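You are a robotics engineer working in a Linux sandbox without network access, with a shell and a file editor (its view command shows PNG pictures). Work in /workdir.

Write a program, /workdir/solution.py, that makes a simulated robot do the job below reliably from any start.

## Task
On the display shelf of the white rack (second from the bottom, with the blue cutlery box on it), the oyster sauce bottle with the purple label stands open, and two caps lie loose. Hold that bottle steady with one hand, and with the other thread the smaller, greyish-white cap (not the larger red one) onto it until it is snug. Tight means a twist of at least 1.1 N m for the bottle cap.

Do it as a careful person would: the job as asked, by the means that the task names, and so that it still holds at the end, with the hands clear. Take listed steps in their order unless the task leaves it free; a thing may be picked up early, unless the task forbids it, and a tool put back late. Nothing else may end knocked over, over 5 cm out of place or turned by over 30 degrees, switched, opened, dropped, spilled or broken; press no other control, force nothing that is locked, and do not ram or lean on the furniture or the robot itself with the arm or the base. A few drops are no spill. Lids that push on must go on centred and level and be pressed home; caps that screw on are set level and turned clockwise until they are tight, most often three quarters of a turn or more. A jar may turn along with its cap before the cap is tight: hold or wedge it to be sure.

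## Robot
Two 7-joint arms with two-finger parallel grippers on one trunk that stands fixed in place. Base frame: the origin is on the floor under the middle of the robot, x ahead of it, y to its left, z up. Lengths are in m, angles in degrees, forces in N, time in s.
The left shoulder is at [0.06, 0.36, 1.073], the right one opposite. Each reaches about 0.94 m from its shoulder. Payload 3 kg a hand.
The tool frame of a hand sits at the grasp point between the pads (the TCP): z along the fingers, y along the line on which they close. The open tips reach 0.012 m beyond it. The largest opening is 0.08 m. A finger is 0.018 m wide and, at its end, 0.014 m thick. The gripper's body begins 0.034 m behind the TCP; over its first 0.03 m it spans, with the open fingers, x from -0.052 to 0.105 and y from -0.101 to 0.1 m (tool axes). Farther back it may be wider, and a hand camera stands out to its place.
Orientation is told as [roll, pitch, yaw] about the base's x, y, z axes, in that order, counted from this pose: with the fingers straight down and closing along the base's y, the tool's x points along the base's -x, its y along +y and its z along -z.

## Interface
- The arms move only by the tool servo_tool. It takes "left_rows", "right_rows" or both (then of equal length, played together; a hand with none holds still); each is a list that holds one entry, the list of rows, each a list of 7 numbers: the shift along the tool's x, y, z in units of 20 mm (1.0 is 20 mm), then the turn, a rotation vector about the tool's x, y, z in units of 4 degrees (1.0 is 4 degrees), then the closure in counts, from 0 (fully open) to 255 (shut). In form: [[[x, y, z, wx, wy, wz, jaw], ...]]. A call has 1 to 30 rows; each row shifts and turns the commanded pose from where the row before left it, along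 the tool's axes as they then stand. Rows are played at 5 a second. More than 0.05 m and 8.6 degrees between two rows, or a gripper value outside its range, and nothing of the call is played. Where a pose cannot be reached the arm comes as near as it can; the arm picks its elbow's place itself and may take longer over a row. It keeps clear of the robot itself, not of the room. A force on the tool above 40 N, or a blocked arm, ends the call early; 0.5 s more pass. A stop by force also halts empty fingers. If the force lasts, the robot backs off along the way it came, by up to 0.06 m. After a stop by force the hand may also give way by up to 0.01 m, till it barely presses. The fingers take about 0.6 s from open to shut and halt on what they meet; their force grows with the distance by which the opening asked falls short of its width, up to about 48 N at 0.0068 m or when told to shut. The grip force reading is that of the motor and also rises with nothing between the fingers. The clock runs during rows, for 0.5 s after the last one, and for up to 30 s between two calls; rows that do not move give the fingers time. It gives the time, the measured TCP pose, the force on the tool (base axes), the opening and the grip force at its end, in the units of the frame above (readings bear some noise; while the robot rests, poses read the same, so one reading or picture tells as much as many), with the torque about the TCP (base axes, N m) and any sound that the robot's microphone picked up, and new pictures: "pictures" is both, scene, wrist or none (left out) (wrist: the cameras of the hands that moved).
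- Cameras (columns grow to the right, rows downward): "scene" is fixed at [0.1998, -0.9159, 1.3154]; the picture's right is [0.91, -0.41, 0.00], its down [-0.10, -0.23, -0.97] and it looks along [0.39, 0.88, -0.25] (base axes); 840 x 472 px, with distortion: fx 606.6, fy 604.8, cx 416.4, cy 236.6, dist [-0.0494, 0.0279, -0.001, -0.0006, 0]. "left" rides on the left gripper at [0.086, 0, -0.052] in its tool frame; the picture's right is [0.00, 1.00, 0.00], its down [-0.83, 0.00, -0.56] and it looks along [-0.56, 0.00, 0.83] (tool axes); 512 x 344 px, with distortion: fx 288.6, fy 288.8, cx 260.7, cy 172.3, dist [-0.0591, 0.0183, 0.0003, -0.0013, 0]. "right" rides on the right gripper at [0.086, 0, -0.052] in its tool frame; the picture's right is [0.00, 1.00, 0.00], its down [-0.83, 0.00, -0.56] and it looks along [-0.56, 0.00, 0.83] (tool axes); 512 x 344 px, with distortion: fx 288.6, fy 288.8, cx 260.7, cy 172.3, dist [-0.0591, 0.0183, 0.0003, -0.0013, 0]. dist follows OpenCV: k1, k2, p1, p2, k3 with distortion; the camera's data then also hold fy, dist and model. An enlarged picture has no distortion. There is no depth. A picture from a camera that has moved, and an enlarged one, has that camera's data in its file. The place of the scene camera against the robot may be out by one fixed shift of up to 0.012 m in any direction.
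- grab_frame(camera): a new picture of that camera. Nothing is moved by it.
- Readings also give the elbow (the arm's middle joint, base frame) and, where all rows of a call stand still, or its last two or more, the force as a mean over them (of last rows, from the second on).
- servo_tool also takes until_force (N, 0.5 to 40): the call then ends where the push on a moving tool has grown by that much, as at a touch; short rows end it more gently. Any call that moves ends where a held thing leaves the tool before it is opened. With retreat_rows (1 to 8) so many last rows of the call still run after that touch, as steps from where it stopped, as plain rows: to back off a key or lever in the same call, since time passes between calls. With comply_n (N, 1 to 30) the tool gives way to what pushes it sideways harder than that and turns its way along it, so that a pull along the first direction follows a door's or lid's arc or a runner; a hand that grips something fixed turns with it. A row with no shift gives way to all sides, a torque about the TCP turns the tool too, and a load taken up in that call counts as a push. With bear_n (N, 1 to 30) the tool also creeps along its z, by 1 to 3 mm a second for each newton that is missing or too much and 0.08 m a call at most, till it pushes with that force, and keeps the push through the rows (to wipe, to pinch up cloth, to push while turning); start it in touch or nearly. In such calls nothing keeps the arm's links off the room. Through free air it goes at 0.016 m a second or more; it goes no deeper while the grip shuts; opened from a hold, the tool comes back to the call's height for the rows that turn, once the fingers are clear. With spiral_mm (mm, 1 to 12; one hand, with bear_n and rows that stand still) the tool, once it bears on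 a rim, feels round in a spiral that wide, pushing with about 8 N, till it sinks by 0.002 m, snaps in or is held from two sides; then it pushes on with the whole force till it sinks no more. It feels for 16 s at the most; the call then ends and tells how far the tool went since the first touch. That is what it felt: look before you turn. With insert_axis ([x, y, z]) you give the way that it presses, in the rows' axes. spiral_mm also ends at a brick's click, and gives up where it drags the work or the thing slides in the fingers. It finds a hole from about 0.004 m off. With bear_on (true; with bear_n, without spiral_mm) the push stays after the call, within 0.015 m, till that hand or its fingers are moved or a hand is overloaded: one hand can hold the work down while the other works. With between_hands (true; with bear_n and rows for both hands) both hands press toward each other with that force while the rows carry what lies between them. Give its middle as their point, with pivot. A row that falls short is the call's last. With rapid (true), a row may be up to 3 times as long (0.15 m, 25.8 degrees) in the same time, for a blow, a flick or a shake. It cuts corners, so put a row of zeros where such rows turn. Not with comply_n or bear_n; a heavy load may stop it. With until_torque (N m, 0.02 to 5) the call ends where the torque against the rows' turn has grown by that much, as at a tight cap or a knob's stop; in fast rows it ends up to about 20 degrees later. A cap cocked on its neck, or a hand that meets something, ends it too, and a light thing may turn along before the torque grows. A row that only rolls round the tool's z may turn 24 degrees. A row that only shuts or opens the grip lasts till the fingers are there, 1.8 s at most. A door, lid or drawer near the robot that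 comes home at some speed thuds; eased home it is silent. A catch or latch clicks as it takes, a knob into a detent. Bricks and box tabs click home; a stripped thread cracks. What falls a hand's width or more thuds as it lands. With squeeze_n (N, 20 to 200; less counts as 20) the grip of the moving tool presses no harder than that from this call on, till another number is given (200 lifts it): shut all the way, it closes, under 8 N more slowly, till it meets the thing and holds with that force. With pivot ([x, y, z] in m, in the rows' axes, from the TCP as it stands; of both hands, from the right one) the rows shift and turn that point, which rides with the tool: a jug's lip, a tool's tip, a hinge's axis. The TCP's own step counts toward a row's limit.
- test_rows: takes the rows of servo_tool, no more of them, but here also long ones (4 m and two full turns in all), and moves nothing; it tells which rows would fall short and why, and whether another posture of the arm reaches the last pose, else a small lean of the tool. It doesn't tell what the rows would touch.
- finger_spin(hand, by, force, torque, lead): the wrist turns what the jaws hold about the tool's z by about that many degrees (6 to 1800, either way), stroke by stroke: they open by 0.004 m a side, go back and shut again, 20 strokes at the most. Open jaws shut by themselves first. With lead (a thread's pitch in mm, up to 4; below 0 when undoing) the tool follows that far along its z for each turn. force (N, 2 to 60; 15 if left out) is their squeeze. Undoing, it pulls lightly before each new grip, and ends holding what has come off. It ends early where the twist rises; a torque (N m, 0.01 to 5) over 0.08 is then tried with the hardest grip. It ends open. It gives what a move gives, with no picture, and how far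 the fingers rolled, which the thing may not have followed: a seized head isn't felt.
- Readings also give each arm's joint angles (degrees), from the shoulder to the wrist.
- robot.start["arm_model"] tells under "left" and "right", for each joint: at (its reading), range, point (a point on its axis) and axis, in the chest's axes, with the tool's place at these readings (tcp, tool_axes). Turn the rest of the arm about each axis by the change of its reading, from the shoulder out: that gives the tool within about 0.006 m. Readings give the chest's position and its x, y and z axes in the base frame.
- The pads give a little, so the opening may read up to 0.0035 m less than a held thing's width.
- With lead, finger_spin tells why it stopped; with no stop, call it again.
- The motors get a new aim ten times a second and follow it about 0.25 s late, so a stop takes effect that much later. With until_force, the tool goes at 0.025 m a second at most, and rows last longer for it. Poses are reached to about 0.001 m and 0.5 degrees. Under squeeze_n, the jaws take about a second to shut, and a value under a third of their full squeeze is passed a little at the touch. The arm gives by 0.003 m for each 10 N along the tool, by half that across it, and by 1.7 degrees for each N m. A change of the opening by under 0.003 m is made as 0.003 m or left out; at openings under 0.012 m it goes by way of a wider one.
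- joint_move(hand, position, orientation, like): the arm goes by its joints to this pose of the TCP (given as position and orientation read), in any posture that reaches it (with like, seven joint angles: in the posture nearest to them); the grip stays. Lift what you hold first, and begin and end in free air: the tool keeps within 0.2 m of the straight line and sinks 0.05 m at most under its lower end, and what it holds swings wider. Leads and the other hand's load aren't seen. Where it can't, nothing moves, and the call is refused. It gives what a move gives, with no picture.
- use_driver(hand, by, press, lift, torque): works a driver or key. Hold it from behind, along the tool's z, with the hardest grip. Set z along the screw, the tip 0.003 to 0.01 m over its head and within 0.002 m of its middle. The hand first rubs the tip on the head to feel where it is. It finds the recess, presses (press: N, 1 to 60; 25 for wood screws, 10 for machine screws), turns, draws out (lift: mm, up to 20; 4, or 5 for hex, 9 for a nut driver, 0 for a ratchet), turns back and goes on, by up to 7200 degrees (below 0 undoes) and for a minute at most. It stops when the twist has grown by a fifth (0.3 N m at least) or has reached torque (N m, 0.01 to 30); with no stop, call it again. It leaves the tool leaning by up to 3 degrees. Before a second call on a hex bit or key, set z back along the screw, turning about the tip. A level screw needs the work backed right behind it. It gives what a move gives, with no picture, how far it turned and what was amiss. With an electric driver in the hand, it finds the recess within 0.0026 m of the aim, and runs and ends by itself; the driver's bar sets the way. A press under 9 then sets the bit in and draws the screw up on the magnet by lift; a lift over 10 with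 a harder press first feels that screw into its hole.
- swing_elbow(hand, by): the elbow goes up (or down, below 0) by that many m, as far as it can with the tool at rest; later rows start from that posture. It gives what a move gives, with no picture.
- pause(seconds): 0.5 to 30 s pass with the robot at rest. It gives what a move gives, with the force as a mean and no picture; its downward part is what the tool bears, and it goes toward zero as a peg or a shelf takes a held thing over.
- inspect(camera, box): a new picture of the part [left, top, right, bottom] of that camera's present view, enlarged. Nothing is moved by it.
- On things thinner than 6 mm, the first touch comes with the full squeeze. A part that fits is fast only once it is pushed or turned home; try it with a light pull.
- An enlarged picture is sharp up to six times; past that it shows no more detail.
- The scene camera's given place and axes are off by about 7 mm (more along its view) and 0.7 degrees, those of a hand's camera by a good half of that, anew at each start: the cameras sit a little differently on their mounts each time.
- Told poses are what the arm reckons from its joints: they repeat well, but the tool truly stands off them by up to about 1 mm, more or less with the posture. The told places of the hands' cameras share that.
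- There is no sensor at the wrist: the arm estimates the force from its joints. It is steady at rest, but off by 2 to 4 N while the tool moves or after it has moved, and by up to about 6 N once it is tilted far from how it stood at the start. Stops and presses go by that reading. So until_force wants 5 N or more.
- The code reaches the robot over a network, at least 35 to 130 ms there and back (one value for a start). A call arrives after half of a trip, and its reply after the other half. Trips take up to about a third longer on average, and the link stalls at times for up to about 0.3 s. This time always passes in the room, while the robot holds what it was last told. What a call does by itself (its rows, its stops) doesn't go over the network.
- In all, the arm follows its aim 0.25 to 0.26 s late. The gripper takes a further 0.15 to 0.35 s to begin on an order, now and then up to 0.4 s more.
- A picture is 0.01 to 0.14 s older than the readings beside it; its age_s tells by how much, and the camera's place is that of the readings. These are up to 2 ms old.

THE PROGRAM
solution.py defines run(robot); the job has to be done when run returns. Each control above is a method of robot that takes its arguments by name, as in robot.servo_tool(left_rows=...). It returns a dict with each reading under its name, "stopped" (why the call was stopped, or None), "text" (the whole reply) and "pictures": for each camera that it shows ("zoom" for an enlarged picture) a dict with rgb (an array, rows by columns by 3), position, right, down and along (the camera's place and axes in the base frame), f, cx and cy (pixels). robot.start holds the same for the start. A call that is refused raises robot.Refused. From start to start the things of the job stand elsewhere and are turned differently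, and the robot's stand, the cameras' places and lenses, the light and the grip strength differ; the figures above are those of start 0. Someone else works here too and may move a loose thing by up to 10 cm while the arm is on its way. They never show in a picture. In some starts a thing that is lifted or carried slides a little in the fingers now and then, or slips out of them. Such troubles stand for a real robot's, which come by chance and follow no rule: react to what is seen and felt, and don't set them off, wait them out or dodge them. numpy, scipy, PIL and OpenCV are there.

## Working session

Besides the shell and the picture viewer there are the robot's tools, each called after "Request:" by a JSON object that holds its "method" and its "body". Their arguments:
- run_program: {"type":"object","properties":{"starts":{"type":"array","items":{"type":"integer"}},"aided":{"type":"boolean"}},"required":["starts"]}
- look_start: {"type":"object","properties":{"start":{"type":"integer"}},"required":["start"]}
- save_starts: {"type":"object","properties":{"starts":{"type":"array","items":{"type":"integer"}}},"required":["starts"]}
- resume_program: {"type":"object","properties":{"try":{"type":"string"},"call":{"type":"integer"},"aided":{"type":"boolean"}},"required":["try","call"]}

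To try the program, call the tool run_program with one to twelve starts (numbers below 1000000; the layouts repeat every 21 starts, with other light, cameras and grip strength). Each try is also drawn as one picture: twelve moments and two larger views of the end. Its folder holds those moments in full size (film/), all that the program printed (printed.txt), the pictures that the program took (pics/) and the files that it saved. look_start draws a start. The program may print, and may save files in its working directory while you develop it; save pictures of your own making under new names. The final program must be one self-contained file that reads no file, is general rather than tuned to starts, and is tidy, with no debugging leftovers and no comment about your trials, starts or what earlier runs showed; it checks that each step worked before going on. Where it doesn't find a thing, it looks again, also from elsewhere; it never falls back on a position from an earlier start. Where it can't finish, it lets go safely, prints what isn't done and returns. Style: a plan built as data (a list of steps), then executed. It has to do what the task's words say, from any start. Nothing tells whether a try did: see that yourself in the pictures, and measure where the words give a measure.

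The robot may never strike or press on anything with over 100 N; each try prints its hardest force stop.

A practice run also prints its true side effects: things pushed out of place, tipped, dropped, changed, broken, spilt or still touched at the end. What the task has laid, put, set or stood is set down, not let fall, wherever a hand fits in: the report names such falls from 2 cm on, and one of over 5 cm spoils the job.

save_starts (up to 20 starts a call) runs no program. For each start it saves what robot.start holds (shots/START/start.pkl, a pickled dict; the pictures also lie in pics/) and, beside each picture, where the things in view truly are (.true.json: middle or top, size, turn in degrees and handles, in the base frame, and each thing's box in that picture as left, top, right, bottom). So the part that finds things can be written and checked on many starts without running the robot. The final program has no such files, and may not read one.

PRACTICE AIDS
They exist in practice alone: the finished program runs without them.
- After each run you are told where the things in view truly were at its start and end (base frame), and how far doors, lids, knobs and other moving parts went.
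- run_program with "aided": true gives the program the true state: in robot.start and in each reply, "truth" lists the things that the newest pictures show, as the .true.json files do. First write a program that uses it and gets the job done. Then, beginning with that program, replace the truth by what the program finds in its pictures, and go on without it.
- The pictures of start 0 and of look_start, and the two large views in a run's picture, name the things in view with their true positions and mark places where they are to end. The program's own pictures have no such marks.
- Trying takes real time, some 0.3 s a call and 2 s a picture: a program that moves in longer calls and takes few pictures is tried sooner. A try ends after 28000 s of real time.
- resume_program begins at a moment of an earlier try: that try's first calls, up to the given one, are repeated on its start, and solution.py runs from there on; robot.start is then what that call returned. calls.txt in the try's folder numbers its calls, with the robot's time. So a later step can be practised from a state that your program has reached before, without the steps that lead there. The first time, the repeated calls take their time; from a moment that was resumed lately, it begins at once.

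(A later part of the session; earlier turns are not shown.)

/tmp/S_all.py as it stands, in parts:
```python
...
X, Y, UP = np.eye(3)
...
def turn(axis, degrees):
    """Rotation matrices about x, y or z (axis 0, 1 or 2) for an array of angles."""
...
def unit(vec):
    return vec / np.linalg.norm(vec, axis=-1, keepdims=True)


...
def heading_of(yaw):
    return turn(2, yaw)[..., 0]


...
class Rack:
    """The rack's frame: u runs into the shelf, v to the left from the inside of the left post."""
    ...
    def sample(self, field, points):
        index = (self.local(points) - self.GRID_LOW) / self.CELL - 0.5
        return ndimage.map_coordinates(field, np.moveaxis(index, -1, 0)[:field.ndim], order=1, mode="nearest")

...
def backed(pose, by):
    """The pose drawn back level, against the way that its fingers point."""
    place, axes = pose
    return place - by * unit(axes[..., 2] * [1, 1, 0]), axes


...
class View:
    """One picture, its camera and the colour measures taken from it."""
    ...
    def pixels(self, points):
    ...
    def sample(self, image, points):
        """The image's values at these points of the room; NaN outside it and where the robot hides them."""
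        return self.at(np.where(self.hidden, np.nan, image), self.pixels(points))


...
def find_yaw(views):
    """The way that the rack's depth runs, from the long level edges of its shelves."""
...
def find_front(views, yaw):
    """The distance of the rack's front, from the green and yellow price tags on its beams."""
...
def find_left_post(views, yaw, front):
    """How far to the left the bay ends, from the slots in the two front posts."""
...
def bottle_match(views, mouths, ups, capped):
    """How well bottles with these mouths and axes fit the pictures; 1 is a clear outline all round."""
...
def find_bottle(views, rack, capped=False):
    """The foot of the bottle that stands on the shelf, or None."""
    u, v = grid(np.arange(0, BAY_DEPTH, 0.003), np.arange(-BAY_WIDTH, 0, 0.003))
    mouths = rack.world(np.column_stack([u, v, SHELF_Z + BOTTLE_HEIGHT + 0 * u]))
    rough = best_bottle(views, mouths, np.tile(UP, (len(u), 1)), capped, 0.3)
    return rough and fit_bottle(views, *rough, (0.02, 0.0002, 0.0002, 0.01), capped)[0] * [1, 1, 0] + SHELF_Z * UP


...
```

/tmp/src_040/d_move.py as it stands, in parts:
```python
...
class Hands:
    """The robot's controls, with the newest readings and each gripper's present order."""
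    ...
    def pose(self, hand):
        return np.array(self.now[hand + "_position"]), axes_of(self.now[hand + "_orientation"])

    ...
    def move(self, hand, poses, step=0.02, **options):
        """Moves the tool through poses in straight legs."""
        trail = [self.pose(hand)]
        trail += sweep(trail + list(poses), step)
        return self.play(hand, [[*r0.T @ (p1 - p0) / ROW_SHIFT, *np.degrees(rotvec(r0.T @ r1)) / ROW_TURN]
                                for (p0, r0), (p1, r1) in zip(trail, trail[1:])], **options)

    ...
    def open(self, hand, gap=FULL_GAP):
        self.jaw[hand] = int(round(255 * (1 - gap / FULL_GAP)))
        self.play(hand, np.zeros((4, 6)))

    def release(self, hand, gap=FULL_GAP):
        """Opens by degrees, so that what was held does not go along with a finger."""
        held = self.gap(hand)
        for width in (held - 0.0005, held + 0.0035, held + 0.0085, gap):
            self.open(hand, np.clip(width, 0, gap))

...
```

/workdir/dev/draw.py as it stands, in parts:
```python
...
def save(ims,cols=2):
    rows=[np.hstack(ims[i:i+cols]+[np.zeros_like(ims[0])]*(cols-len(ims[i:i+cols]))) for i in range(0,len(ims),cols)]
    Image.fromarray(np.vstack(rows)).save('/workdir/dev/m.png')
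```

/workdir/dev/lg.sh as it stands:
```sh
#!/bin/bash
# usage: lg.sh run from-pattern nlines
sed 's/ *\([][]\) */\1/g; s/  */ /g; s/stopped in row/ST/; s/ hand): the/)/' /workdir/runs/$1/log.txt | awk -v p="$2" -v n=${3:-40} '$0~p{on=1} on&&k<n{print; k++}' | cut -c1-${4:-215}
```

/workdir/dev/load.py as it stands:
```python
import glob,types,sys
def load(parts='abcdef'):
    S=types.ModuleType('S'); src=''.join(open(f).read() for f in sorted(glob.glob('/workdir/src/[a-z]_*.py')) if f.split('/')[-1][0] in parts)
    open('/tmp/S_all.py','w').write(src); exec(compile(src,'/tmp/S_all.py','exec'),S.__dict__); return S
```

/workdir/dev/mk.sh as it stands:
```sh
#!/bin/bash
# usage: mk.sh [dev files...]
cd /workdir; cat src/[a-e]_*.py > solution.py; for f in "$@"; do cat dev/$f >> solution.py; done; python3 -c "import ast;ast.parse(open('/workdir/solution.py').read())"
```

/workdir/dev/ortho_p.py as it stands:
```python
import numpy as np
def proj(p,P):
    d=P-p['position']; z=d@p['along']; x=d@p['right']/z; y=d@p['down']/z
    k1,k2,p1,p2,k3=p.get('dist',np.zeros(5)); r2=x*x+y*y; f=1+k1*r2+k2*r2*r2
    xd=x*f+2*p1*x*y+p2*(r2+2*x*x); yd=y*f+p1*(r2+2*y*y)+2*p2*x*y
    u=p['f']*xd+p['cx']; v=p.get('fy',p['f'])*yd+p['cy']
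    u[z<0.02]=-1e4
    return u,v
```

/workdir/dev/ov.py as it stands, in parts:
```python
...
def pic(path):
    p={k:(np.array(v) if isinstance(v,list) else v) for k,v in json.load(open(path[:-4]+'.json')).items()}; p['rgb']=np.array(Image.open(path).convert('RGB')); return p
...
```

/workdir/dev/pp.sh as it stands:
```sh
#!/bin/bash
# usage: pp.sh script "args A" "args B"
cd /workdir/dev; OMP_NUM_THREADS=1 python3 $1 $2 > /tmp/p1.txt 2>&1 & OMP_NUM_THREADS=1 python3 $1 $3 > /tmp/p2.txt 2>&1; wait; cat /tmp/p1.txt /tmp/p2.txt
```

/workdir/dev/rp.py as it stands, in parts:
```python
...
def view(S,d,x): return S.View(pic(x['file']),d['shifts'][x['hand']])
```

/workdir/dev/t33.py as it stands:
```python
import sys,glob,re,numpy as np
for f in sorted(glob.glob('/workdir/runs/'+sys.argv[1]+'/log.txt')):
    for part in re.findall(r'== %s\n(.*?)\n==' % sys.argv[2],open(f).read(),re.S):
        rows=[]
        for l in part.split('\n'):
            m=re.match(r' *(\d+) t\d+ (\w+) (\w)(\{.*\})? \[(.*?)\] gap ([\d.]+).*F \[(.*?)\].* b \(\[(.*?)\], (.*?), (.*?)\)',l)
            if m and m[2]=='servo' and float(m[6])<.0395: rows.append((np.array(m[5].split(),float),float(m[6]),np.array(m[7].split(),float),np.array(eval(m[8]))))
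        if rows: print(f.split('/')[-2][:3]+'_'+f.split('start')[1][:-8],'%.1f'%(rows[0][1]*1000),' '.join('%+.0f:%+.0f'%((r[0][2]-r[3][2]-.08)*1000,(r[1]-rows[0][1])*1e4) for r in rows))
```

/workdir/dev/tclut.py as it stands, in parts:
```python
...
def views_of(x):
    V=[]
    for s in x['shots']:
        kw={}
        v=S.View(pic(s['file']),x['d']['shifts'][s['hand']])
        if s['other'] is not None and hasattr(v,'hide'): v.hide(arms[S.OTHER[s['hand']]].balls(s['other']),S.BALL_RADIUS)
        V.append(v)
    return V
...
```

```bash
cd /workdir && python3 dev/t33.py '042*' 'bring the bottle out' | cut -c1-200; cat > dev/t39.py <<'E'
import sys,glob,re,numpy as np
n=0
for f in sorted(glob.glob('/workdir/runs/'+sys.argv[1]+'/log.txt')):
    t=open(f).read()
    m=re.search(r'== pick up the cap\n(.*?)(landing|\Z)',t,re.S)
    if not m: continue
    rows=[]
    for l in m[1].split('\n')[:-2]:
        m=re.match(r' *(\d+) t(\d+) (\w+) (\w)(\{.*\})? \[(.*?)\] gap ([\d.]+).* c \(\[(.*?)\], (.*?), (.*?)\)',l)
        if m and .033<float(m[7])<.0395:
            p,c=np.array(m[6].split(),float),np.array(eval(m[8]))
            if np.linalg.norm(p-c)<.04: rows.append(((p[2]-c[2])*1000,int(float(m[10])),p[2]))
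    if not rows: continue
    d=[r[0] for r in rows]
    if max(d)-min(d)>1.9 or max(r[1] for r in rows)>3: print(f.split('/')[-2][:3]+'_'+f.split('start')[1][:-8],' '.join('%.0f/%d'%r[:2] for r in rows))
    else: n+=1
print(n,'steady')
E
python3 dev/t39.py '0[234]*' | cut -c1-220
```

```text
042_133 31.5 -0:+0 +1:+0 +0:+0 +1:+0 +1:+0 +1:+0 +0:+0
042_147 32.1 +0:+0 +0:+0 +1:+0 +1:+0 +1:+0 +1:+0 +0:+0
042_153 32.0 +1:+0 +14:-9 +13:-9 +14:-9 +15:+22 +15:+72 -0:+0 +0:+0 -1:+0 -0:+0 -0:+0 +0:+0 -0:+0
042_161 32.2 +0:+0 +1:+0 +0:+0 +0:+0 +1:+0 +1:+0 +2:+0 +2:+0 +1:+0 +2:+0 +2:+0 +2:+0 +2:-5 +3:-5 +2:-5 +3:-5 +3:-5 +3:-5 +2:-5 +3:-5 +2:-5 +2:-5
042_162 31.6 +1:+0 +2:+0 +16:-316 -12:-316 -12:-316 -12:-277 -12:-235 +1:+6 +1:+6 +2:+3 +2:+3 +1:+3 +1:+3 +1:+3 +1:+3 +1:+3 +1:+3 +1:+3 +1:+3 +0:+3 +1:+3 +1:+3 +3:+0
042_165 32.3 +1:+0 +1:+0 +1:+0 +2:+0 +1:+0 +1:+0 +2:+0 +2:+0 +1:+0 +1:+0 +1:+0 +1:+0 +1:+0 +2:+0 +1:+0 +1:+0 +1:+0 +1:+0 +2:+0 +1:+0
020_42 8/0 8/0 7/0 7/0 7/3 7/3 7/3 7/4 7/4 8/4 8/4 7/3 7/3 8/4 8/4 7/4 8/8 8/8 8/8 8/8 8/8 8/8 8/9 8/9 8/9 8/7 8/7 3/1 4/1 4/1 4/1 4/1 4/1 5/1 4/2 4/2 4/2 4/2 4/1 5/2 4/2 5/2 5/2 3/1 3/1 3/1 3/1 3/1 3/1 3/1 2/0 3/0 4/1 3
020_43 8/0 7/0 7/0 7/0 7/0 7/0 7/0 6/0 6/0 6/0 6/0 6/0 6/0 6/0 6/0 6/0 6/0 6/0 7/0 7/0 6/0 6/0 7/1 6/2 6/2 5/2 5/2 5/2 5/2 5/2 6/1 5/1 6/1 5/1 5/1 5/1 6/0 6/0 6/1 5/1 5/1 5/1 5/1 5/1 5/1 5/1 5/1 5/1 5/1 5/1 5/1 5/1 5/1 5
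020_44 7/0 7/0 7/1 9/6 10/1 10/1 10/1 10/1 10/1 10/1 12/0 12/0 12/0 12/0 12/1 12/1 12/1 12/1 11/1 11/1 11/1 12/1 12/1 12/2 12/2 12/2 12/2 12/1 12/1 4/1 4/1 4/1 4/1 3/1 3/2 3/1 3/1 3/1 3/1 3/1 3/1 3/1 3/1 4/1 4/2 3/2 4/2 
020_45 8/0 8/0 8/0 7/19 6/36 7/20 7/0 7/0 8/0 7/0 7/0 7/0 7/0 7/0 7/0 7/0 7/1 8/0 8/0 8/0 8/0 8/1 8/1 7/0 7/0 7/1 8/2 8/1 3/2 3/2 3/2 3/2 3/2 4/2 4/2 4/2 4/2 4/2 4/2 4/2 4/2 4/2 4/3 4/3 4/3 4/3 4/3 3/3 3/3 4/3 4/3 3/3 4/
020_46 7/0 7/0 7/0 7/0 7/0 8/0 8/0 7/0 7/0 8/0 8/0 8/0 8/0 7/1 7/1 7/2 8/2 7/1 7/1 7/1 7/1 8/1 8/1 7/1 7/1 7/1 7/1 7/1 7/1 7/0 7/0 7/0 7/0 7/1 8/0 7/0 7/0 7/0 8/0 7/1 8/0 7/0 7/0 7/0 7/0 7/0 7/1 7/0 8/0 7/0 7/0 7/0 7/0 7
020_47 7/0 8/0 10/0 10/2 10/0 10/0 11/0 11/0 11/0 10/0 10/0 10/0 11/0 11/0 10/2 10/0 10/1 10/1 10/1 10/0 10/0 10/1 11/1 10/1 10/1 11/1 3/1 3/1 3/1 3/1 3/1 3/1 3/0 3/1 -6/1 -7/1 -7/1 -7/2
025_48 7/0 7/0 7/0 7/1 7/1 7/0 7/0 7/12 7/0 7/0 7/0 7/0 7/0 7/0 11/0 11/0 10/0 10/0 10/0 10/0 10/0 10/0 10/0 10/0 10/0 10/0 10/0 10/0 10/0 10/0 10/0 10/0 10/0 10/0 10/0 10/0 10/2 10/2 10/3 10/3 11/3 10/3 10/3 11/3 11/3 1
025_49 7/0 7/0 8/0 7/1 8/1 8/0 7/0 7/1 8/1 8/0 8/0 7/0 7/0 8/0 8/0 8/0 8/0 8/1 8/1 8/1 8/0 7/1 8/1 3/0 3/0 3/0 3/1 2/1 3/1 3/1 3/1 3/1 3/1 3/1 3/0 3/1 3/1 2/0 1/1 1/1 2/1 2/1 2/1 2/1 2/1 1/1 2/1 2/1 2/1 2/1 2/2 2/1 2/1 -
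025_52 7/0 7/0 7/0 7/0 7/1 7/0 7/0 7/8 8/12 7/8 7/0 7/0 8/0 8/0 8/0 8/0 10/0 10/0 10/0 10/0 10/2 10/0 9/1 10/0 10/1 10/1 11/1 10/1 10/1 10/1 9/0 10/0 10/0 10/1 10/1 10/1 10/0 10/1 10/1 10/0 10/0 10/0 10/0 10/1 10/1 10/0 
025_53 8/0 8/1 8/0 8/0 8/0 8/0 7/0 7/0 8/0 7/1 8/1 8/1 8/0 8/6 10/10 10/12 10/13 10/9 11/4 10/0 10/0 11/0 11/0 11/0 11/0 11/0 11/0 11/0 11/0 10/1 10/0 10/1 10/1 11/1 10/1 11/1 10/1 10/1 11/1 10/2 11/1 11/1 11/2 10/1 11/1
025_54 7/0 7/0 7/0 7/0 7/1 7/0 7/0 6/11 7/5 7/1 7/0 7/0 6/0 6/0 7/0 7/0 7/1 7/1 7/0 7/0 7/0 7/0 7/0 7/0 7/0 6/0 6/0 7/0 7/0 7/1 6/2 7/2 7/2 2/2 2/2 2/2 2/2 2/2 2/2 2/2 2/2 2/2 2/3 2/2 2/2 2/2 2/2 2/2 2/2 2/2 2/2 2/3 2/2 
025_55 7/0 7/0 7/0 7/0 8/0 7/0 7/0 7/17 7/26 7/26 7/17 7/7 7/0 7/0 11/0 11/0 10/0 10/0 10/0 11/0 10/0 10/0 10/0 11/0 10/1 11/1 10/1 10/1 10/1 10/0 10/0 11/0 10/0 10/0 11/1 10/1 11/0 10/0 10/1 10/1 10/1 10/1 10/1 10/0 10/
027_50 7/0 7/0 8/0 8/0 8/1 11/0 10/0 11/2 10/2 10/0 11/0 10/0 10/0 10/0 10/0 11/0 11/0 10/0 10/0 11/1 10/1 11/1 11/1 10/1 10/1 11/1 5/1 5/1 5/1 5/1 5/0 5/0 5/0 5/0 5/0 5/0 5/0 5/0 5/0 5/0 5/0 5/1 5/1 5/1 5/0 5/0 5/0 5/0 
027_56 8/0 8/0 8/0 7/0 8/0 8/0 9/0 8/0 8/0 8/0 7/0 8/0 8/0 8/0 8/0 8/0 7/1 7/1 8/0 8/0 8/0 8/0 8/0 8/0 8/0 8/0 8/0 8/0 8/0 8/1 8/1 8/1 8/0 8/1 8/0 8/0 8/0 8/0 8/0 7/0 7/0 7/0 7/0 7/1 8/0 8/0 8/0 8/1 7/0 7/0 7/0 7/0 8/0 8
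027_58 7/0 7/0 7/0 7/1 7/0 7/1 7/0 7/6 7/12 7/0 7/0 7/1 7/1 7/0 7/0 7/0 7/0 7/0 7/0 7/0 7/1 7/1 7/0 7/0 7/0 7/0 7/0 7/0 7/0 7/1 7/1 7/1 8/0 8/0 7/0 7/1 8/0 7/0 7/0 7/1 7/1 8/1 4/1 4/1 4/1 4/1 4/1 4/1 4/1 4/1 4/1 4/1 4/1 
027_59 7/0 7/0 7/0 7/0 7/0 7/0 7/0 7/3 7/2 11/0 10/0 10/0 10/0 10/0 10/0 10/0 10/0 10/0 10/0 10/0 10/0 10/0 10/1 10/1 10/0 10/0 10/0 10/0 10/0 10/0 10/0 10/0 10/0 10/0 10/0 10/1 10/0 10/0 10/0 10/0 11/0 10/0 10/0 11/0 10
027_60 7/0 7/0 8/0 8/0 9/1 8/0 8/0 8/6 8/0 8/0 8/1 8/1 8/1 8/1 8/0 8/0 8/0 8/0 8/1 8/1 8/2 9/1 8/0 8/1 9/1 3/0 2/1 3/1 3/1 3/1 3/1 3/1 3/1 3/1 3/1 3/1 3/1 3/1 2/1 3/1 1/0 1/0 1/1 1/1 1/1 1/1 1/1 1/1 1/1 2/1 1/1 1/1 1/1 1
027_61 7/0 7/0 7/0 7/1 6/0 7/1 7/1 6/1 7/0 6/1 6/1 7/0 7/0 7/0 7/0 6/1 6/1 6/1 6/0 6/0 7/0 7/0 6/1 6/1 6/1 6/1 7/1 7/1 7/1 6/1 7/2 7/1 7/1 4/2 4/2 4/2 4/2 4/2 4/2 4/1 4/1 4/1 4/1 4/1 4/1 4/1 4/1 4/2 3/2 3/2 3/2 2/2 2/2 3
027_62 7/0 8/0 7/0 7/1 7/0 7/0 7/0 7/0 7/1 7/1 7/1 7/1 6/1 6/1 7/1 7/1 6/1 7/1 7/1 7/1 7/0 7/0 7/1 7/1 6/1 6/1 7/1 7/1 7/2 7/2 7/3 7/2 7/2 7/3 7/2 7/2 7/2 7/3 7/3 7/1 7/1 7/1 3/1 3/1 3/1 3/1 4/1 4/1 4/1 4/1 4/1 4/1 3/1 3
029_51 6/0 6/0 7/0 7/1 7/0 6/1 10/1 10/4 10/9 10/16 11/0
029_56 8/0 8/0 7/0 7/0 7/0 7/0 7/0 7/2 7/4 8/6 8/1
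029_57 7/0 7/0 8/0 8/0 7/0 8/0 8/0 8/4 8/8 7/8 7/6 8/1
029_59 7/0 7/0 8/0 8/1 8/0 8/0 8/0 7/8 7/17 7/9 7/0 7/0 8/0 8/0 8/0 8/0 10/0 10/0 10/0 10/0 11/0 11/1
029_65 7/0 7/0 7/0 8/1 7/1 7/0 7/0 7/16 6/25 6/27 7/21 7/17 7/14 7/6 7/1
029_81 9/0 9/0 13/0 13/1 13/0 13/0 8/0 8/0 8/0 8/0 8/0 8/0 8/0 8/10 8/5 8/0 8/0 11/1 11/1 11/0 11/0 11/0 11/0 11/0 11/0 11/0 11/1
030_102 8/0 8/0 8/0 7/0 8/0 8/0 7/0 7/9 7/18 8/0 8/0 8/0 8/0 8/0 8/0 8/0 8/0 8/1 8/1 7/0 8/1
030_71 7/0 7/0 6/0 7/0 6/0 7/0 8/0 10/0 10/0 10/0 10/0 10/0 10/0 10/0 10/0 10/0 10/0 10/0 10/0 10/0 10/2
030_72 8/0 8/0 8/0 7/1 7/0 7/0 7/0 10/17 9/31 10/15 11/0
030_77 7/0 7/0 7/0 8/0 8/0 7/0 7/0 7/12 7/20 7/20 7/13 8/8 8/1 7/7 10/0
030_78 8/0 8/0 7/0 7/0 8/0 8/0 8/0 8/0 7/0 7/0 7/14 6/29 5/45 7/17 7/1
030_82 7/0 7/0 7/0 7/1 8/1 7/1 7/0 7/2 8/4 9/2 10/4
032_119 8/0 8/0 8/0 8/1 9/1 8/0 8/0 8/14 7/25 7/33 8/0
032_77 7/1 7/1 7/0 7/1 7/1 7/1 7/1 7/8 6/22 10/1
032_98 7/0 7/0 8/0 8/1 8/1 9/0 8/0 11/6 10/1
039_131 6/0 6/0 6/0 7/1 6/0 6/0 6/0 6/5 6/9 6/5 6/3 6/0 6/0 6/0 6/0 6/0 6/0 6/0 6/0 7/0 7/0 6/0 6/0
039_132 8/0 8/0 7/0 8/0 8/0 8/0 7/0 7/0 7/0 7/0 7/0 7/0 8/0 8/9 8/4 7/0 7/0 7/0 7/0 7/0 7/0 7/0 7/0 8/0 8/0 8/0 8/1
042_133 7/0 7/0 8/0 8/1 8/1 8/1 8/0 8/5 7/18 8/12 10/6 10/0 10/0 10/0 10/0 10/0 10/0 10/0 10/0 10/0 10/0 11/0 11/1
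042_147 10/0 13/2 8/0 8/0 8/0 9/0 9/0 9/0 9/0 9/0 9/0 6/0 7/0 7/0 8/1 7/1 7/0 7/0 8/8 8/13 8/6 11/1 11/1 11/1 11/1 10/1 10/1 10/0 10/0 10/1 10/1 11/0 10/0
042_153 9/0 9/0 7/0 7/0 8/0 8/0 7/0 8/0 7/0 7/4 8/2 8/0 8/0 8/0 8/0 8/0 8/0 8/0 7/0 8/0 8/0 8/0 8/2
042_161 7/0 7/0 7/0 7/0 7/0 7/0 7/0 7/6 8/1
042_162 8/0 7/0 7/0 7/0 7/0 7/0 7/1 6/0 7/0 6/7 6/16 5/26 5/36 6/23 5/11 10/0
042_165 7/0 7/0 7/0 7/0 7/1 7/0 6/1 6/21 8/17 8/7 8/1 8/1 9/1 9/1 8/1 9/1 9/1 9/1 9/1 9/1 8/1 9/1
0 steady
```

```bash
cd /workdir && grep -E "^==|rack |team|TROUBLE|find_bottle|grab_" runs/042_start162/log.txt | sed 's/ gap.*//; s/  */ /g' | head -56 | cut -c1-130; ls runs/042_start162/pics | head -50 | tr '\n' ' '
```

```text
== find the rack
== draw the hands back from the rack
== find the bottle and the cap
 3 t4 grab_ l [0.345 0.0813 1.2001]
 5 t6 grab_ l [0.3447 0.2518 1.1995]
 7 t7 grab_ l [0.3443 0.4217 1.2002]
 14 t16 grab_ l [0.3439 0.5213 0.9304]
 16 t18 grab_ l [0.3439 0.4712 0.9294]
 18 t19 grab_ r [ 0.3464 -0.0784 1.2 ]
 20 t20 grab_ r [ 0.3467 -0.2487 1.1996]
 22 t22 grab_ r [ 0.3477 -0.4184 1.2001]
 29 t30 grab_ r [ 0.3483 -0.5186 0.9296]
 31 t33 grab_ r [ 0.3482 -0.4684 0.9296]
 find_bottle [ 0.7898 -0.068 0.8 ]
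 rack 0.25 [0.444 0.2125 0. ] foot [ 0.7898 -0.068 0.8 ] cap [ 0.5653 -0.071 0.8 ]
== bring the arms into place
 team left 0.45 [ 0.3 -0.3 0.92] carry 0.45 dip 30 legs 8 entry 0.47 hold 0.96
== reach for the bottle
 62 t102 grab_ l [ 0.5736 -0.2284 0.9843]
 find_bottle None
 64 t103 grab_ l [ 0.6017 -0.1893 0.9804]
 find_bottle [ 0.7412 -0.0923 0.8 ]
!! TROUBLE the bottle is no longer where it was
== find the bottle and the cap
 83 t127 grab_ l [0.3434 0.1517 1.2003]
 85 t129 grab_ l [0.3427 0.3217 1.2005]
 88 t131 grab_ l [0.3417 0.4919 1.1997]
 94 t137 grab_ l [0.3413 0.6516 0.9297]
 99 t144 grab_ l [0.3417 0.541 0.9298]
107 t156 grab_ r [ 0.3439 -0.1787 1.1999]
110 t160 grab_ r [ 0.3455 -0.3481 1.1995]
117 t169 grab_ r [ 0.3459 -0.508 0.9303]
125 t179 grab_ r [ 0.3436 -0.0081 0.9295]
137 t195 grab_ r [ 0.345 -0.1787 0.9301]
 find_bottle None
!! TROUBLE the bottle was not seen on the shelf
== find the bottle and the cap
149 t222 grab_ l [0.3426 0.1817 1.1995]
151 t223 grab_ l [0.3424 0.3521 1.2001]
159 t233 grab_ l [0.342 0.5111 0.9296]
171 t248 grab_ r [ 0.3446 -0.1487 1.2001]
173 t250 grab_ r [ 0.3452 -0.3183 1.2001]
176 t252 grab_ r [ 0.3463 -0.488 1.1999]
182 t259 grab_ r [ 0.3472 -0.6488 0.9296]
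191 t272 grab_ r [ 0.3452 -0.1884 0.9303]
204 t289 grab_ r [ 0.3463 -0.5389 0.9303]
 find_bottle [ 0.7898 -0.068 0.8 ]
 rack 0.25 [0.444 0.2175 0. ] foot [ 0.7898 -0.068 0.8 ] cap [ 0.5653 -0.072 0.8 ]
== bring the arms into place
 team left 0.51 [ 0.3 -0.3 0.92] carry 0.51 dip 30 legs 9 entry 0.59 hold 0.96
== reach for the bottle
235 t358 grab_ l [ 0.5612 -0.2429 0.9871]
 find_bottle None
237 t359 grab_ l [ 0.5918 -0.1977 0.9837]
 find_bottle None
239 t360 grab_ l [ 0.6249 -0.1551 0.9789]
000_left.json 000_left.png 000_right.json 000_right.png 000_scene.json 000_scene.png 003_left.json 003_left.png 006_left.json 006_left.png 008_left.json 008_left.png 016_left.json 016_left.png 019_left.json 019_left.png 021_right.json 021_right.png 023_right.json 023_right.png 025_right.json 025_right.png 034_right.json 034_right.png 036_right.json 036_right.png 074_left.json 074_left.png 076_left.json 076_left.png 099_left.json 099_left.png 101_left.json 101_left.png 104_left.json 104_left.png 111_left.json 111_left.png 117_left.json 117_left.png 127_right.json 127_right.png 130_right.json 130_right.png 138_right.json 138_right.png 147_right.json 147_right.png 161_right.json 161_right.png 
```

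```bash
cd /workdir/runs/042_start162/pics && ls *.png | tr '\n' ' ' | cut -c1-700; python3 - <<'E'
from PIL import Image
fs='074_left 076_left 099_left 101_left 104_left 111_left 117_left 127_right 130_right 138_right 147_right 161_right'.split()
W=Image.new('RGB',(1280,645))
for i,f in enumerate(fs): W.paste(Image.open(f+'.png').resize((320,215)),(i%4*320,i//4*215))
W.save('/tmp/v.png')
E
```

```text
000_left.png 000_right.png 000_scene.png 003_left.png 006_left.png 008_left.png 016_left.png 019_left.png 021_right.png 023_right.png 025_right.png 034_right.png 036_right.png 074_left.png 076_left.png 099_left.png 101_left.png 104_left.png 111_left.png 117_left.png 127_right.png 130_right.png 138_right.png 147_right.png 161_right.png 175_left.png 177_left.png 186_left.png 199_right.png 201_right.png 204_right.png 211_right.png 220_right.png 235_right.png 269_left.png 271_left.png 273_left.png 275_left.png 277_left.png 279_left.png 293_left.png 330_left.png 358_left.png 360_left.png 362_left.png 365_left.png 369_left.png 371_left.png 373_left.png 375_left.png 389_left.png 391_left.png 393_le
```

View /tmp/v.png

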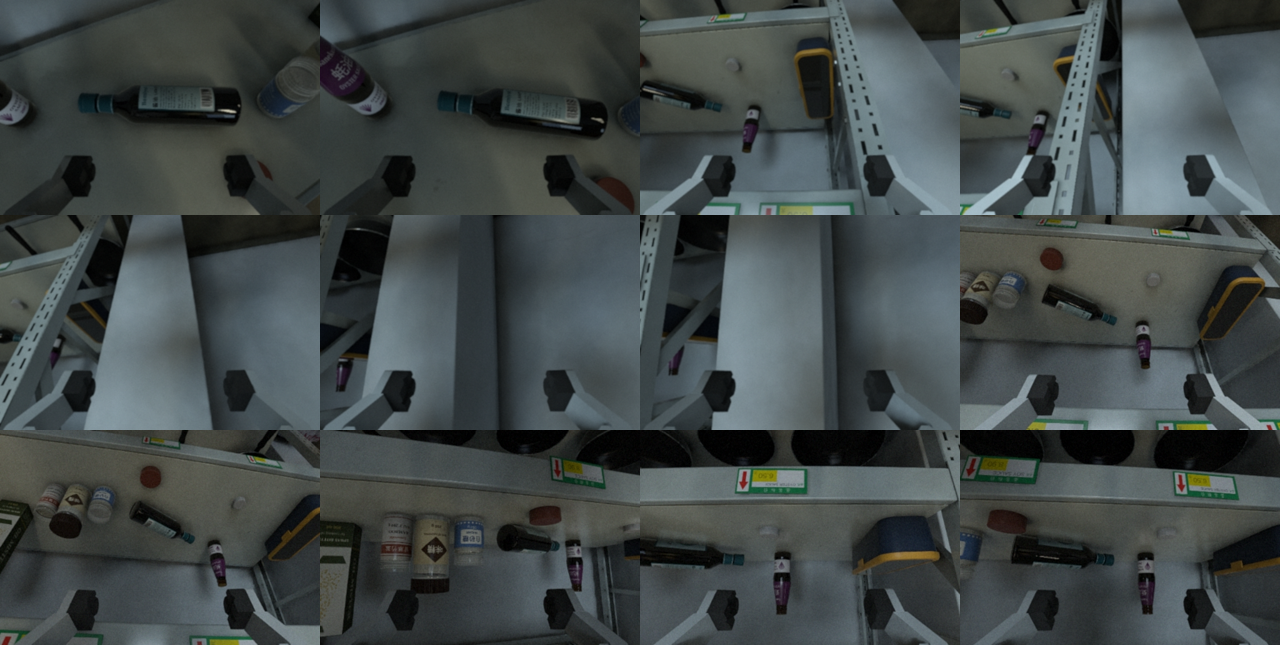

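```bash
cd /workdir/dev && grep -n "def pic" -A8 ov.py | head -12; cat > t40.py <<'E'
import pickle,numpy as np
from load import load; from ov import pic
S=load('abc'); np.set_printoptions(suppress=True,linewidth=200,precision=3)
R='/workdir/runs/042_start162/'; d=pickle.load(open(R+'survey1.pkl','rb'))
V=lambda f:S.View(pic(R+'pics/'+f+'.png'),d['shifts'][f[4:]])
views=[V(f) for f in '099_left 101_left 104_left 111_left 117_left 127_right 130_right 138_right 147_right 161_right'.split()]
yaw=S.find_yaw(views); front=S.find_front(views,yaw); left=S.find_left_post(views,yaw,front); print(yaw,front,left)
rack=S.Rack(yaw,front,left); print(S.find_bottle(views,rack))
m=(d['foot']+.181*S.UP)[None]
print([S.bottle_match([v],m,S.UP[None],False).round(2)[0] for v in views],S.bottle_match(views,m,S.UP[None],False))
for f in ('074_left','076_left'):
    v=V(f); s=S.find_bottle([v],rack); print(s, v.pixels(d['foot']+np.array([.089,.155,.181])[:,None]*S.UP).round())
    if s is not None: print(v.pixels(s+np.array([.089,.155,.181])[:,None]*S.UP).round(),S.bottle_match([v],(s+.181*S.UP)[None],S.UP[None],False))
E
python3 t40.py
```

```text
5:def pic(path):
6-    p={k:(np.array(v) if isinstance(v,list) else v) for k,v in json.load(open(path[:-4]+'.json')).items()}; p['rgb']=np.array(Image.open(path).convert('RGB')); return p
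7-def ov(S,arms,p,qs,k=1):
8-    im=np.clip(p['rgb']*1.2,0,255).astype('u1').copy(); im=cv2.resize(im,None,fx=k,fy=k)
9-    for h,q in qs.items():
10-        c=arms[h].balls(np.array(q)); u,v=proj(p,c); d=(c-p['position'])@p['along']
11-        for ui,vi,di,r,l in zip(u,v,d,S.BALL_RADIUS,S.BALL_LINK):
12-            if di>.12: cv2.circle(im,(int(k*ui),int(k*vi)),int(k*p['f']*r/di),[(255,255,255),(255,0,0),(0,255,0),(0,0,255),(255,255,0),(255,0,255),(0,255,255)][l],1)
13-    return im
37.5 0.32000000000000006 0.8599999999999515
None
[np.float64(0.9), np.float64(0.94), np.float64(0.0), np.float64(0.0), np.float64(0.52), np.float64(0.95), np.float64(0.97), np.float64(0.87), np.float64(0.85), np.float64(0.88)] [0.86]
None [[ -28.  143.]
 [-125.   88.]
 [-194.   52.]]
None [[ 47. 126.]
 [-20.  67.]
 [-61.  32.]]
```

```bash
cd /workdir/dev && cat > t41.py <<'E'
from tclut import *
np.set_printoptions(suppress=True,linewidth=200,precision=2)
x_, y_ = np.meshgrid(np.arange(0.1, 1.3, 0.003), np.arange(-1.0, 1.0, 0.003), indexing="ij")
yaws = np.arange(-75, 75, 0.25)
def lined(view):
    slope = np.stack(np.gradient(view.sample(view.light, np.stack([x_, y_, S.SHELF_Z + 0 * x_], -1))), -1)
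    steep = np.nan_to_num(np.linalg.norm(slope, axis=-1)) > 0.03
    places, ways = np.column_stack([x_[steep], y_[steep]]), S.unit(slope[steep])
    return ndimage.gaussian_filter1d([(np.bincount((places @ n / 0.003 + 600).astype(int), (ways @ n) ** 5) ** 2).sum() for n in S.heading_of(yaws)[:, :2]],1.5)
part=int(sys.argv[1]); out=[]
if part==0:
    R='/workdir/runs/042_start162/'; d=pickle.load(open(R+'survey1.pkl','rb'))
    out.append(('162b',0.,np.array([lined(S.View(pic(R+'pics/'+f+'.png'),d['shifts'][f[4:]])) for f in '099_left 101_left 104_left 111_left 117_left 127_right 130_right 138_right 147_right 161_right'.split()])))
for x in D[part::2][-16:]:
    out.append((x['name'],LAY[str(x['s']%21)]['yaw'],np.array([lined(v) for v in views_of(x)])))
pickle.dump(out,open('/tmp/lined%d.pkl'%part,'wb'))
E
time ./pp.sh t41.py 0 1; cat > t42.py <<'E'
import pickle,numpy as np
np.set_printoptions(suppress=True,linewidth=200,precision=2)
yaws = np.arange(-75, 75, 0.25); O=sum((pickle.load(open('/tmp/lined%d.pkl'%k,'rb')) for k in (0,1)),[])
for name,f in (('sum',lambda L:L.sum(0)),('sqrt',lambda L:(L/np.sqrt(L.max(1,keepdims=True)+1)).sum(0)),('norm',lambda L:(L/(L.max(1,keepdims=True)+1)).sum(0)),('log',lambda L:np.exp(np.log(L+1e3).mean(0)))):
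    r=[];e=[]
    for n,y,L in O:
        t=f(L); near=np.abs(yaws-y)<4; r.append(t[~near].max()/t[near].max()); e.append(yaws[near][t[near].argmax()]-y)
    print(name,'first',round(r[0],2),np.sort(r)[-6:],'err',np.abs(e).max(),np.std(e).round(2))
E
python3 t42.py
```

```text
sum first 1.02 [0.48 0.49 0.54 0.65 0.7  1.02] err 0.75 0.24
sqrt first 0.79 [0.5  0.53 0.55 0.62 0.67 0.79] err 0.75 0.22
norm first 0.72 [0.58 0.6  0.61 0.66 0.66 0.72] err 0.75 0.21
log first 0.81 [0.58 0.59 0.61 0.66 0.69 0.81] err 0.75 0.25
real	3m34.328s
user	6m48.305s
sys	0m3.104s
```

```bash
cd /workdir && for r in runs/042_start*; do echo -n "${r##*start}: "; awk '/== tighten/{on=1} /== let go/{on=0} on&&/twist/{printf "%s ",$2} on&&/squeeze_n/{printf "| "}' $r/log.txt | cut -c1-330; echo; done | grep -v '^$'; for r in runs/042_start*; do echo -n "${r##*start} yaw: "; awk '/^==/{if(y!="")printf "%s ",y} {if(match($0,/ b \(\[[^]]*\], [-0-9.]*/)){s=substr($0,RSTART,RLENGTH); sub(/.*\], /,"",s); y=s}} END{print y}' $r/log.txt; done
```

```text
133: 0.09 | 0.94 0.81 0.93 1.07 1.20 0.86 1.16 1.06 0.94 1.03 1.21 1.28 1.43 0.15 | 0.98 0.78 0.65 0.86 1.27 1.45 1.09 1.07 1.03 0.89 0.82 0.78 1.22 
147: 0.19 | 0.64 0.75 0.85 0.71 0.92 1.11 1.21 1.25 1.30 1.24 1.02 0.95 0.94 -0.00 | 0.92 0.96 1.14 1.05 0.99 0.86 0.77 0.94 1.39 1.08 1.01 0.82 0.82 0.14 | 0.81 0.97 1.20 1.06 0.92 0.76 0.67 1.01 1.41 1.10 0.95 0.81 0.79 
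153: -0.42 | 0.16 0.11 0.10 0.38 0.41 0.31 0.47 0.52 0.63 0.77 0.70 0.56 0.53 -0.22 | 0.36 0.50 0.88 0.92 0.91 0.66 0.57 0.40 0.29 0.60 0.98 0.66 0.47 -0.31 | 0.58 0.41 0.32 0.54 0.77 0.53 0.45 0.39 0.28 0.63 0.78 0.75 0.67 -0.33 | 0.63 0.54 0.36 0.81 0.89 0.60 0.58 0.49 0.52 0.64 1.01 0.73 0.72 -0.32 | 0.47 0.40 0.26 0.52 0.82 0.79 
161: 0.38 | 1.12 1.25 1.40 1.54 1.57 1.41 1.14 1.34 1.65 1.62 1.35 1.28 1.28 0.31 | 1.22 1.96 
162: -0.02 | 0.86 0.89 0.68 0.57 0.73 0.95 1.08 1.09 1.31 0.98 0.73 0.69 0.72 0.01 | 0.75 1.05 1.00 0.97 0.74 0.74 0.68 1.07 1.29 1.22 0.90 0.76 0.69 
165: 0.31 | 0.91 1.11 1.16 1.01 0.88 1.18 1.13 1.07 1.25 1.32 1.35 0.58 1.12 0.22 | 1.04 0.97 0.85 0.96 1.09 1.31 1.38 1.13 1.07 1.01 0.82 0.78 1.05 0.13 | 1.25 1.15 1.03 0.88 0.88 0.90 1.11 1.27 1.13 1.00 0.96 0.83 0.85 0.13 | 1.00 1.42 1.18 1.00 0.84 0.81 1.07 1.24 0.97 0.90 0.88 0.83 0.88 0.24 | 1.07 1.37 1.22 0.96 0.87 0.95 1.11 
133 yaw: -159.0 -159.0 -159.0 -159.0 -144.0 -144.0 -144.0 -144.0 -144.0 -144.0 -166.0 -164.0 -164.0 -164.0 180.0 180.0
147 yaw: 28.0 28.0 28.0 8.0 8.0 8.0 8.0 9.0 9.0 11.0 11.0 11.0 12.0 12.0 12.0 6.0 8.0 8.0 8.0 28.0 28.0
153 yaw: 158.0 158.0 158.0 158.0 122.0 122.0 122.0 122.0 122.0 122.0 122.0 122.0 122.0 122.0 111.0 112.0 112.0 112.0 147.0 147.0
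161 yaw: 176.0 176.0 176.0 176.0 -76.0 -76.0 -76.0 -73.0 -68.0 -69.0 -72.0 -69.0 -69.0 -69.0 -167.0 -167.0
162 yaw: -53.0 -53.0 -53.0 -53.0 -53.0 -53.0 -53.0 -53.0 -132.0 -131.0 -131.0 -131.0 -131.0 -129.0 -135.0 -134.0 -134.0 -134.0 -54.0 -54.0
165 yaw: -180.0 -180.0 -180.0 -180.0 -63.0 -63.0 -63.0 -63.0 -62.0 -62.0 -87.0 -86.0 -86.0 -86.0 157.0 157.0
```

```bash
cd /workdir && grep -c crack runs/04*/log.txt | tr '\n' ' '; dev/lg.sh 042_start133 "stand the bottle back" 12 120 | cut -c1-110; tail -3 runs/042_start133/calls.txt;  grep -c "servo\|joint\|swing\|grab_" runs/042_start133/log.txt; grep -c grab_ runs/042_start133/log.txt; grep -c grab runs/042_start133/calls.txt
```

```text
runs/041_start77/log.txt:0 runs/042_start133/log.txt:0 runs/042_start147/log.txt:0 runs/042_start153/log.txt:0 runs/042_start161/log.txt:0 runs/042_start162/log.txt:0 runs/042_start165/log.txt:0 == stand the bottle back
213 t309 servo r[0.6109 -0.0504 0.9974]gap 0.0370/0.0800 g49 F[3.1 -1.5 -0.8]Tz 0.23/-0.30 q7 -36 sc 2.76 b ([
214 t311 servo r[0.6488 -0.0667 0.9895]gap 0.0370/0.0800 g49 F[2.2 -1.8 1.1]Tz 0.23/-0.23 q7 -37 sc 2.38 b ([0
215 t312 servo r[0.6928 -0.0545 0.9908]gap 0.0370/0.0800 g49 F[1.7 -3.1 0.2]Tz 0.29/-0.28 q7 -42 sc 1.73 b ([0
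216 t314 servo r[0.7356 -0.0432 0.9899]gap 0.0370/0.0800 g48 F[1.3 -3.2 0.9]Tz 0.47/-0.26 q7 -47 sc 1.57 b ([0
217 t316 servo r[0.7812 -0.0488 0.9902]gap 0.0370/0.0800 g49 F[2.1 -1.8 -0.6]Tz 0.19/-0.26 q7 -51 sc 1.54 b ([
218 t318 servo r{'until_force': 8}[0.7814 -0.0478 0.9752]gap 0.0370/0.0800 g49 F[1.8 -1.4 0.5]Tz 0.23/-0.22 q7
219 t321 servo r[0.7813 -0.0485 0.9752]gap 0.0375/0.0800 g7 F[2.2 -0.3 2.8]Tz 0.18/-0.23 q7 -49 sc 1.87 b ([0.
220 t322 servo r[0.781 -0.0486 0.9739]gap 0.0407/0.0800 g0 F[1.7 -1.5 1.9]Tz 0.26/-0.23 q7 -49 sc 1.86 b ([0.7
221 t324 servo r[0.781 -0.0486 0.9739]gap 0.0455/0.0800 g0 F[1.7 -1.6 1.9]Tz 0.26/-0.21 q7 -49 sc 1.87 b ([0.7
222 t326 servo r[0.781 -0.0485 0.9739]gap 0.0796/0.0800 g0 F[1.7 -1.5 1.9]Tz 0.25/-0.20 q7 -49 sc 1.87 b ([0.7
223 t327 servo r[0.6819 -0.0377 0.9738]gap 0.0796/0.0800 g0 F[2.5 -3. -0.6]Tz 0.30/-0.22 q7 -42 sc 2.22 b ([0.
223 327.0 s servo_tool
224 327.1 s grab_frame
225 328.6 s servo_tool
225
33
33
```

```bash
cd /workdir && cat > dev/exp13.py <<'E'

def run(robot):
    H=Hands(robot); H.jaw['right']=255
    p,r=H.pose('right'); r2=turn(2,-30)@r
    print(H.move('right',[(p,r2)],0.01))
    print(H.move('right',[(p-0.027*UP,r2)],0.002,until_force=8))
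    H.release('right'); H.move('right',[backed(H.pose('right'),0.1)])
E
dev/mk.sh exp13.py
```

```text
(no output)
```

Request:
{"method": "resume_program", "body": {"try": "042_start133", "call": 217}}

```text
start 133: the program ran to its end; ended at 329 s after 7 calls; force stops 0; side effects: none; picture: runs/043_start133/film.png
truly, at the start (base frame, m): oyster sauce bottle middle [0.784, -0.048, 0.89], turned -159.0 degrees; light soy sauce bottle middle [0.785, 0.096, 1.357], turned -77.0 degrees; magnetic price tag middle [0.697, -0.018, 1.215], turned -90.0 degrees; magnetic price tag middle [0.697, -0.304, 1.215], turned -90.0 degrees; dark soy sauce bottle middle [0.788, -0.015, 1.357], turned -89.0 degrees; light soy sauce bottle middle [0.896, 0.103, 1.357], turned -93.0 degrees; bottle cap middle [0.785, 0.096, 1.47], turned -77.0 degrees; magnetic price tag middle [0.697, -0.49, 1.215], turned -90.0 degrees; dark soy sauce bottle middle [0.895, -0.021, 1.357], turned -92.0 degrees; oyster sauce bottle middle [0.786, -0.258, 1.326], turned -100.0 degrees; bottle cap middle [0.788, -0.015, 1.47], turned -89.0 degrees; oyster sauce bottle middle [0.783, -0.371, 1.326], turned -89.0 degrees; bottle cap middle [0.896, 0.103, 1.47], turned -93.0 degrees; rice vinegar bottle middle [0.784, -0.14, 1.357], turned -77.0 degrees; magnetic price tag middle [0.697, -0.608, 1.215], turned -90.0 degrees; sugar jar middle [0.789, -0.491, 1.283], turned -88.0 degrees
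truly, at the end (base frame, m): oyster sauce bottle middle [0.782, -0.048, 0.89], turned 150.0 degrees; bottle cap middle [0.782, -0.048, 0.977], turned -62.0 degrees; magnetic price tag middle [0.697, -0.098, 0.772], turned -90.0 degrees; magnetic price tag middle [0.697, -0.018, 1.215], turned -90.0 degrees; display cutlery box lid middle [0.886, 0.126, 0.868], turned to -0.0 degrees (shut 0.0, open 110.0); magnetic price tag middle [0.697, 0.1, 1.215], turned -90.0 degrees; cutlery box middle [0.886, 0.126, 0.831], turned -85.0 degrees; magnetic price tag middle [0.697, -0.136, 1.215], turned -90.0 degrees; dark soy sauce bottle middle [0.788, -0.015, 1.357], turned -89.0 degrees; light soy sauce bottle middle [0.785, 0.096, 1.357], turned -77.0 degrees; rice vinegar bottle middle [0.784, -0.14, 1.357], turned -77.0 degrees; magnetic price tag middle [0.697, -0.304, 1.215], turned -90.0 degrees; dark soy sauce bottle middle [0.895, -0.021, 1.357], turned -92.0 degrees; bottle cap middle [0.989, -0.236, 0.831], turned 150.0 degrees; light soy sauce bottle middle [0.896, 0.103, 1.357], turned -93.0 degrees; rice vinegar bottle middle [0.892, -0.139, 1.357], turned -87.0 degrees
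truly, parts that move: display cutlery box lid turns from 0 (shut) to 110 (open) degrees: -0 at the start, -0 to -0 on the way, -0 at the end
None
stopped in row 12 (right hand): the force on the tool changed by as much as was asked; the commanded pose now lies on the row's line, as far along as the tool got
```

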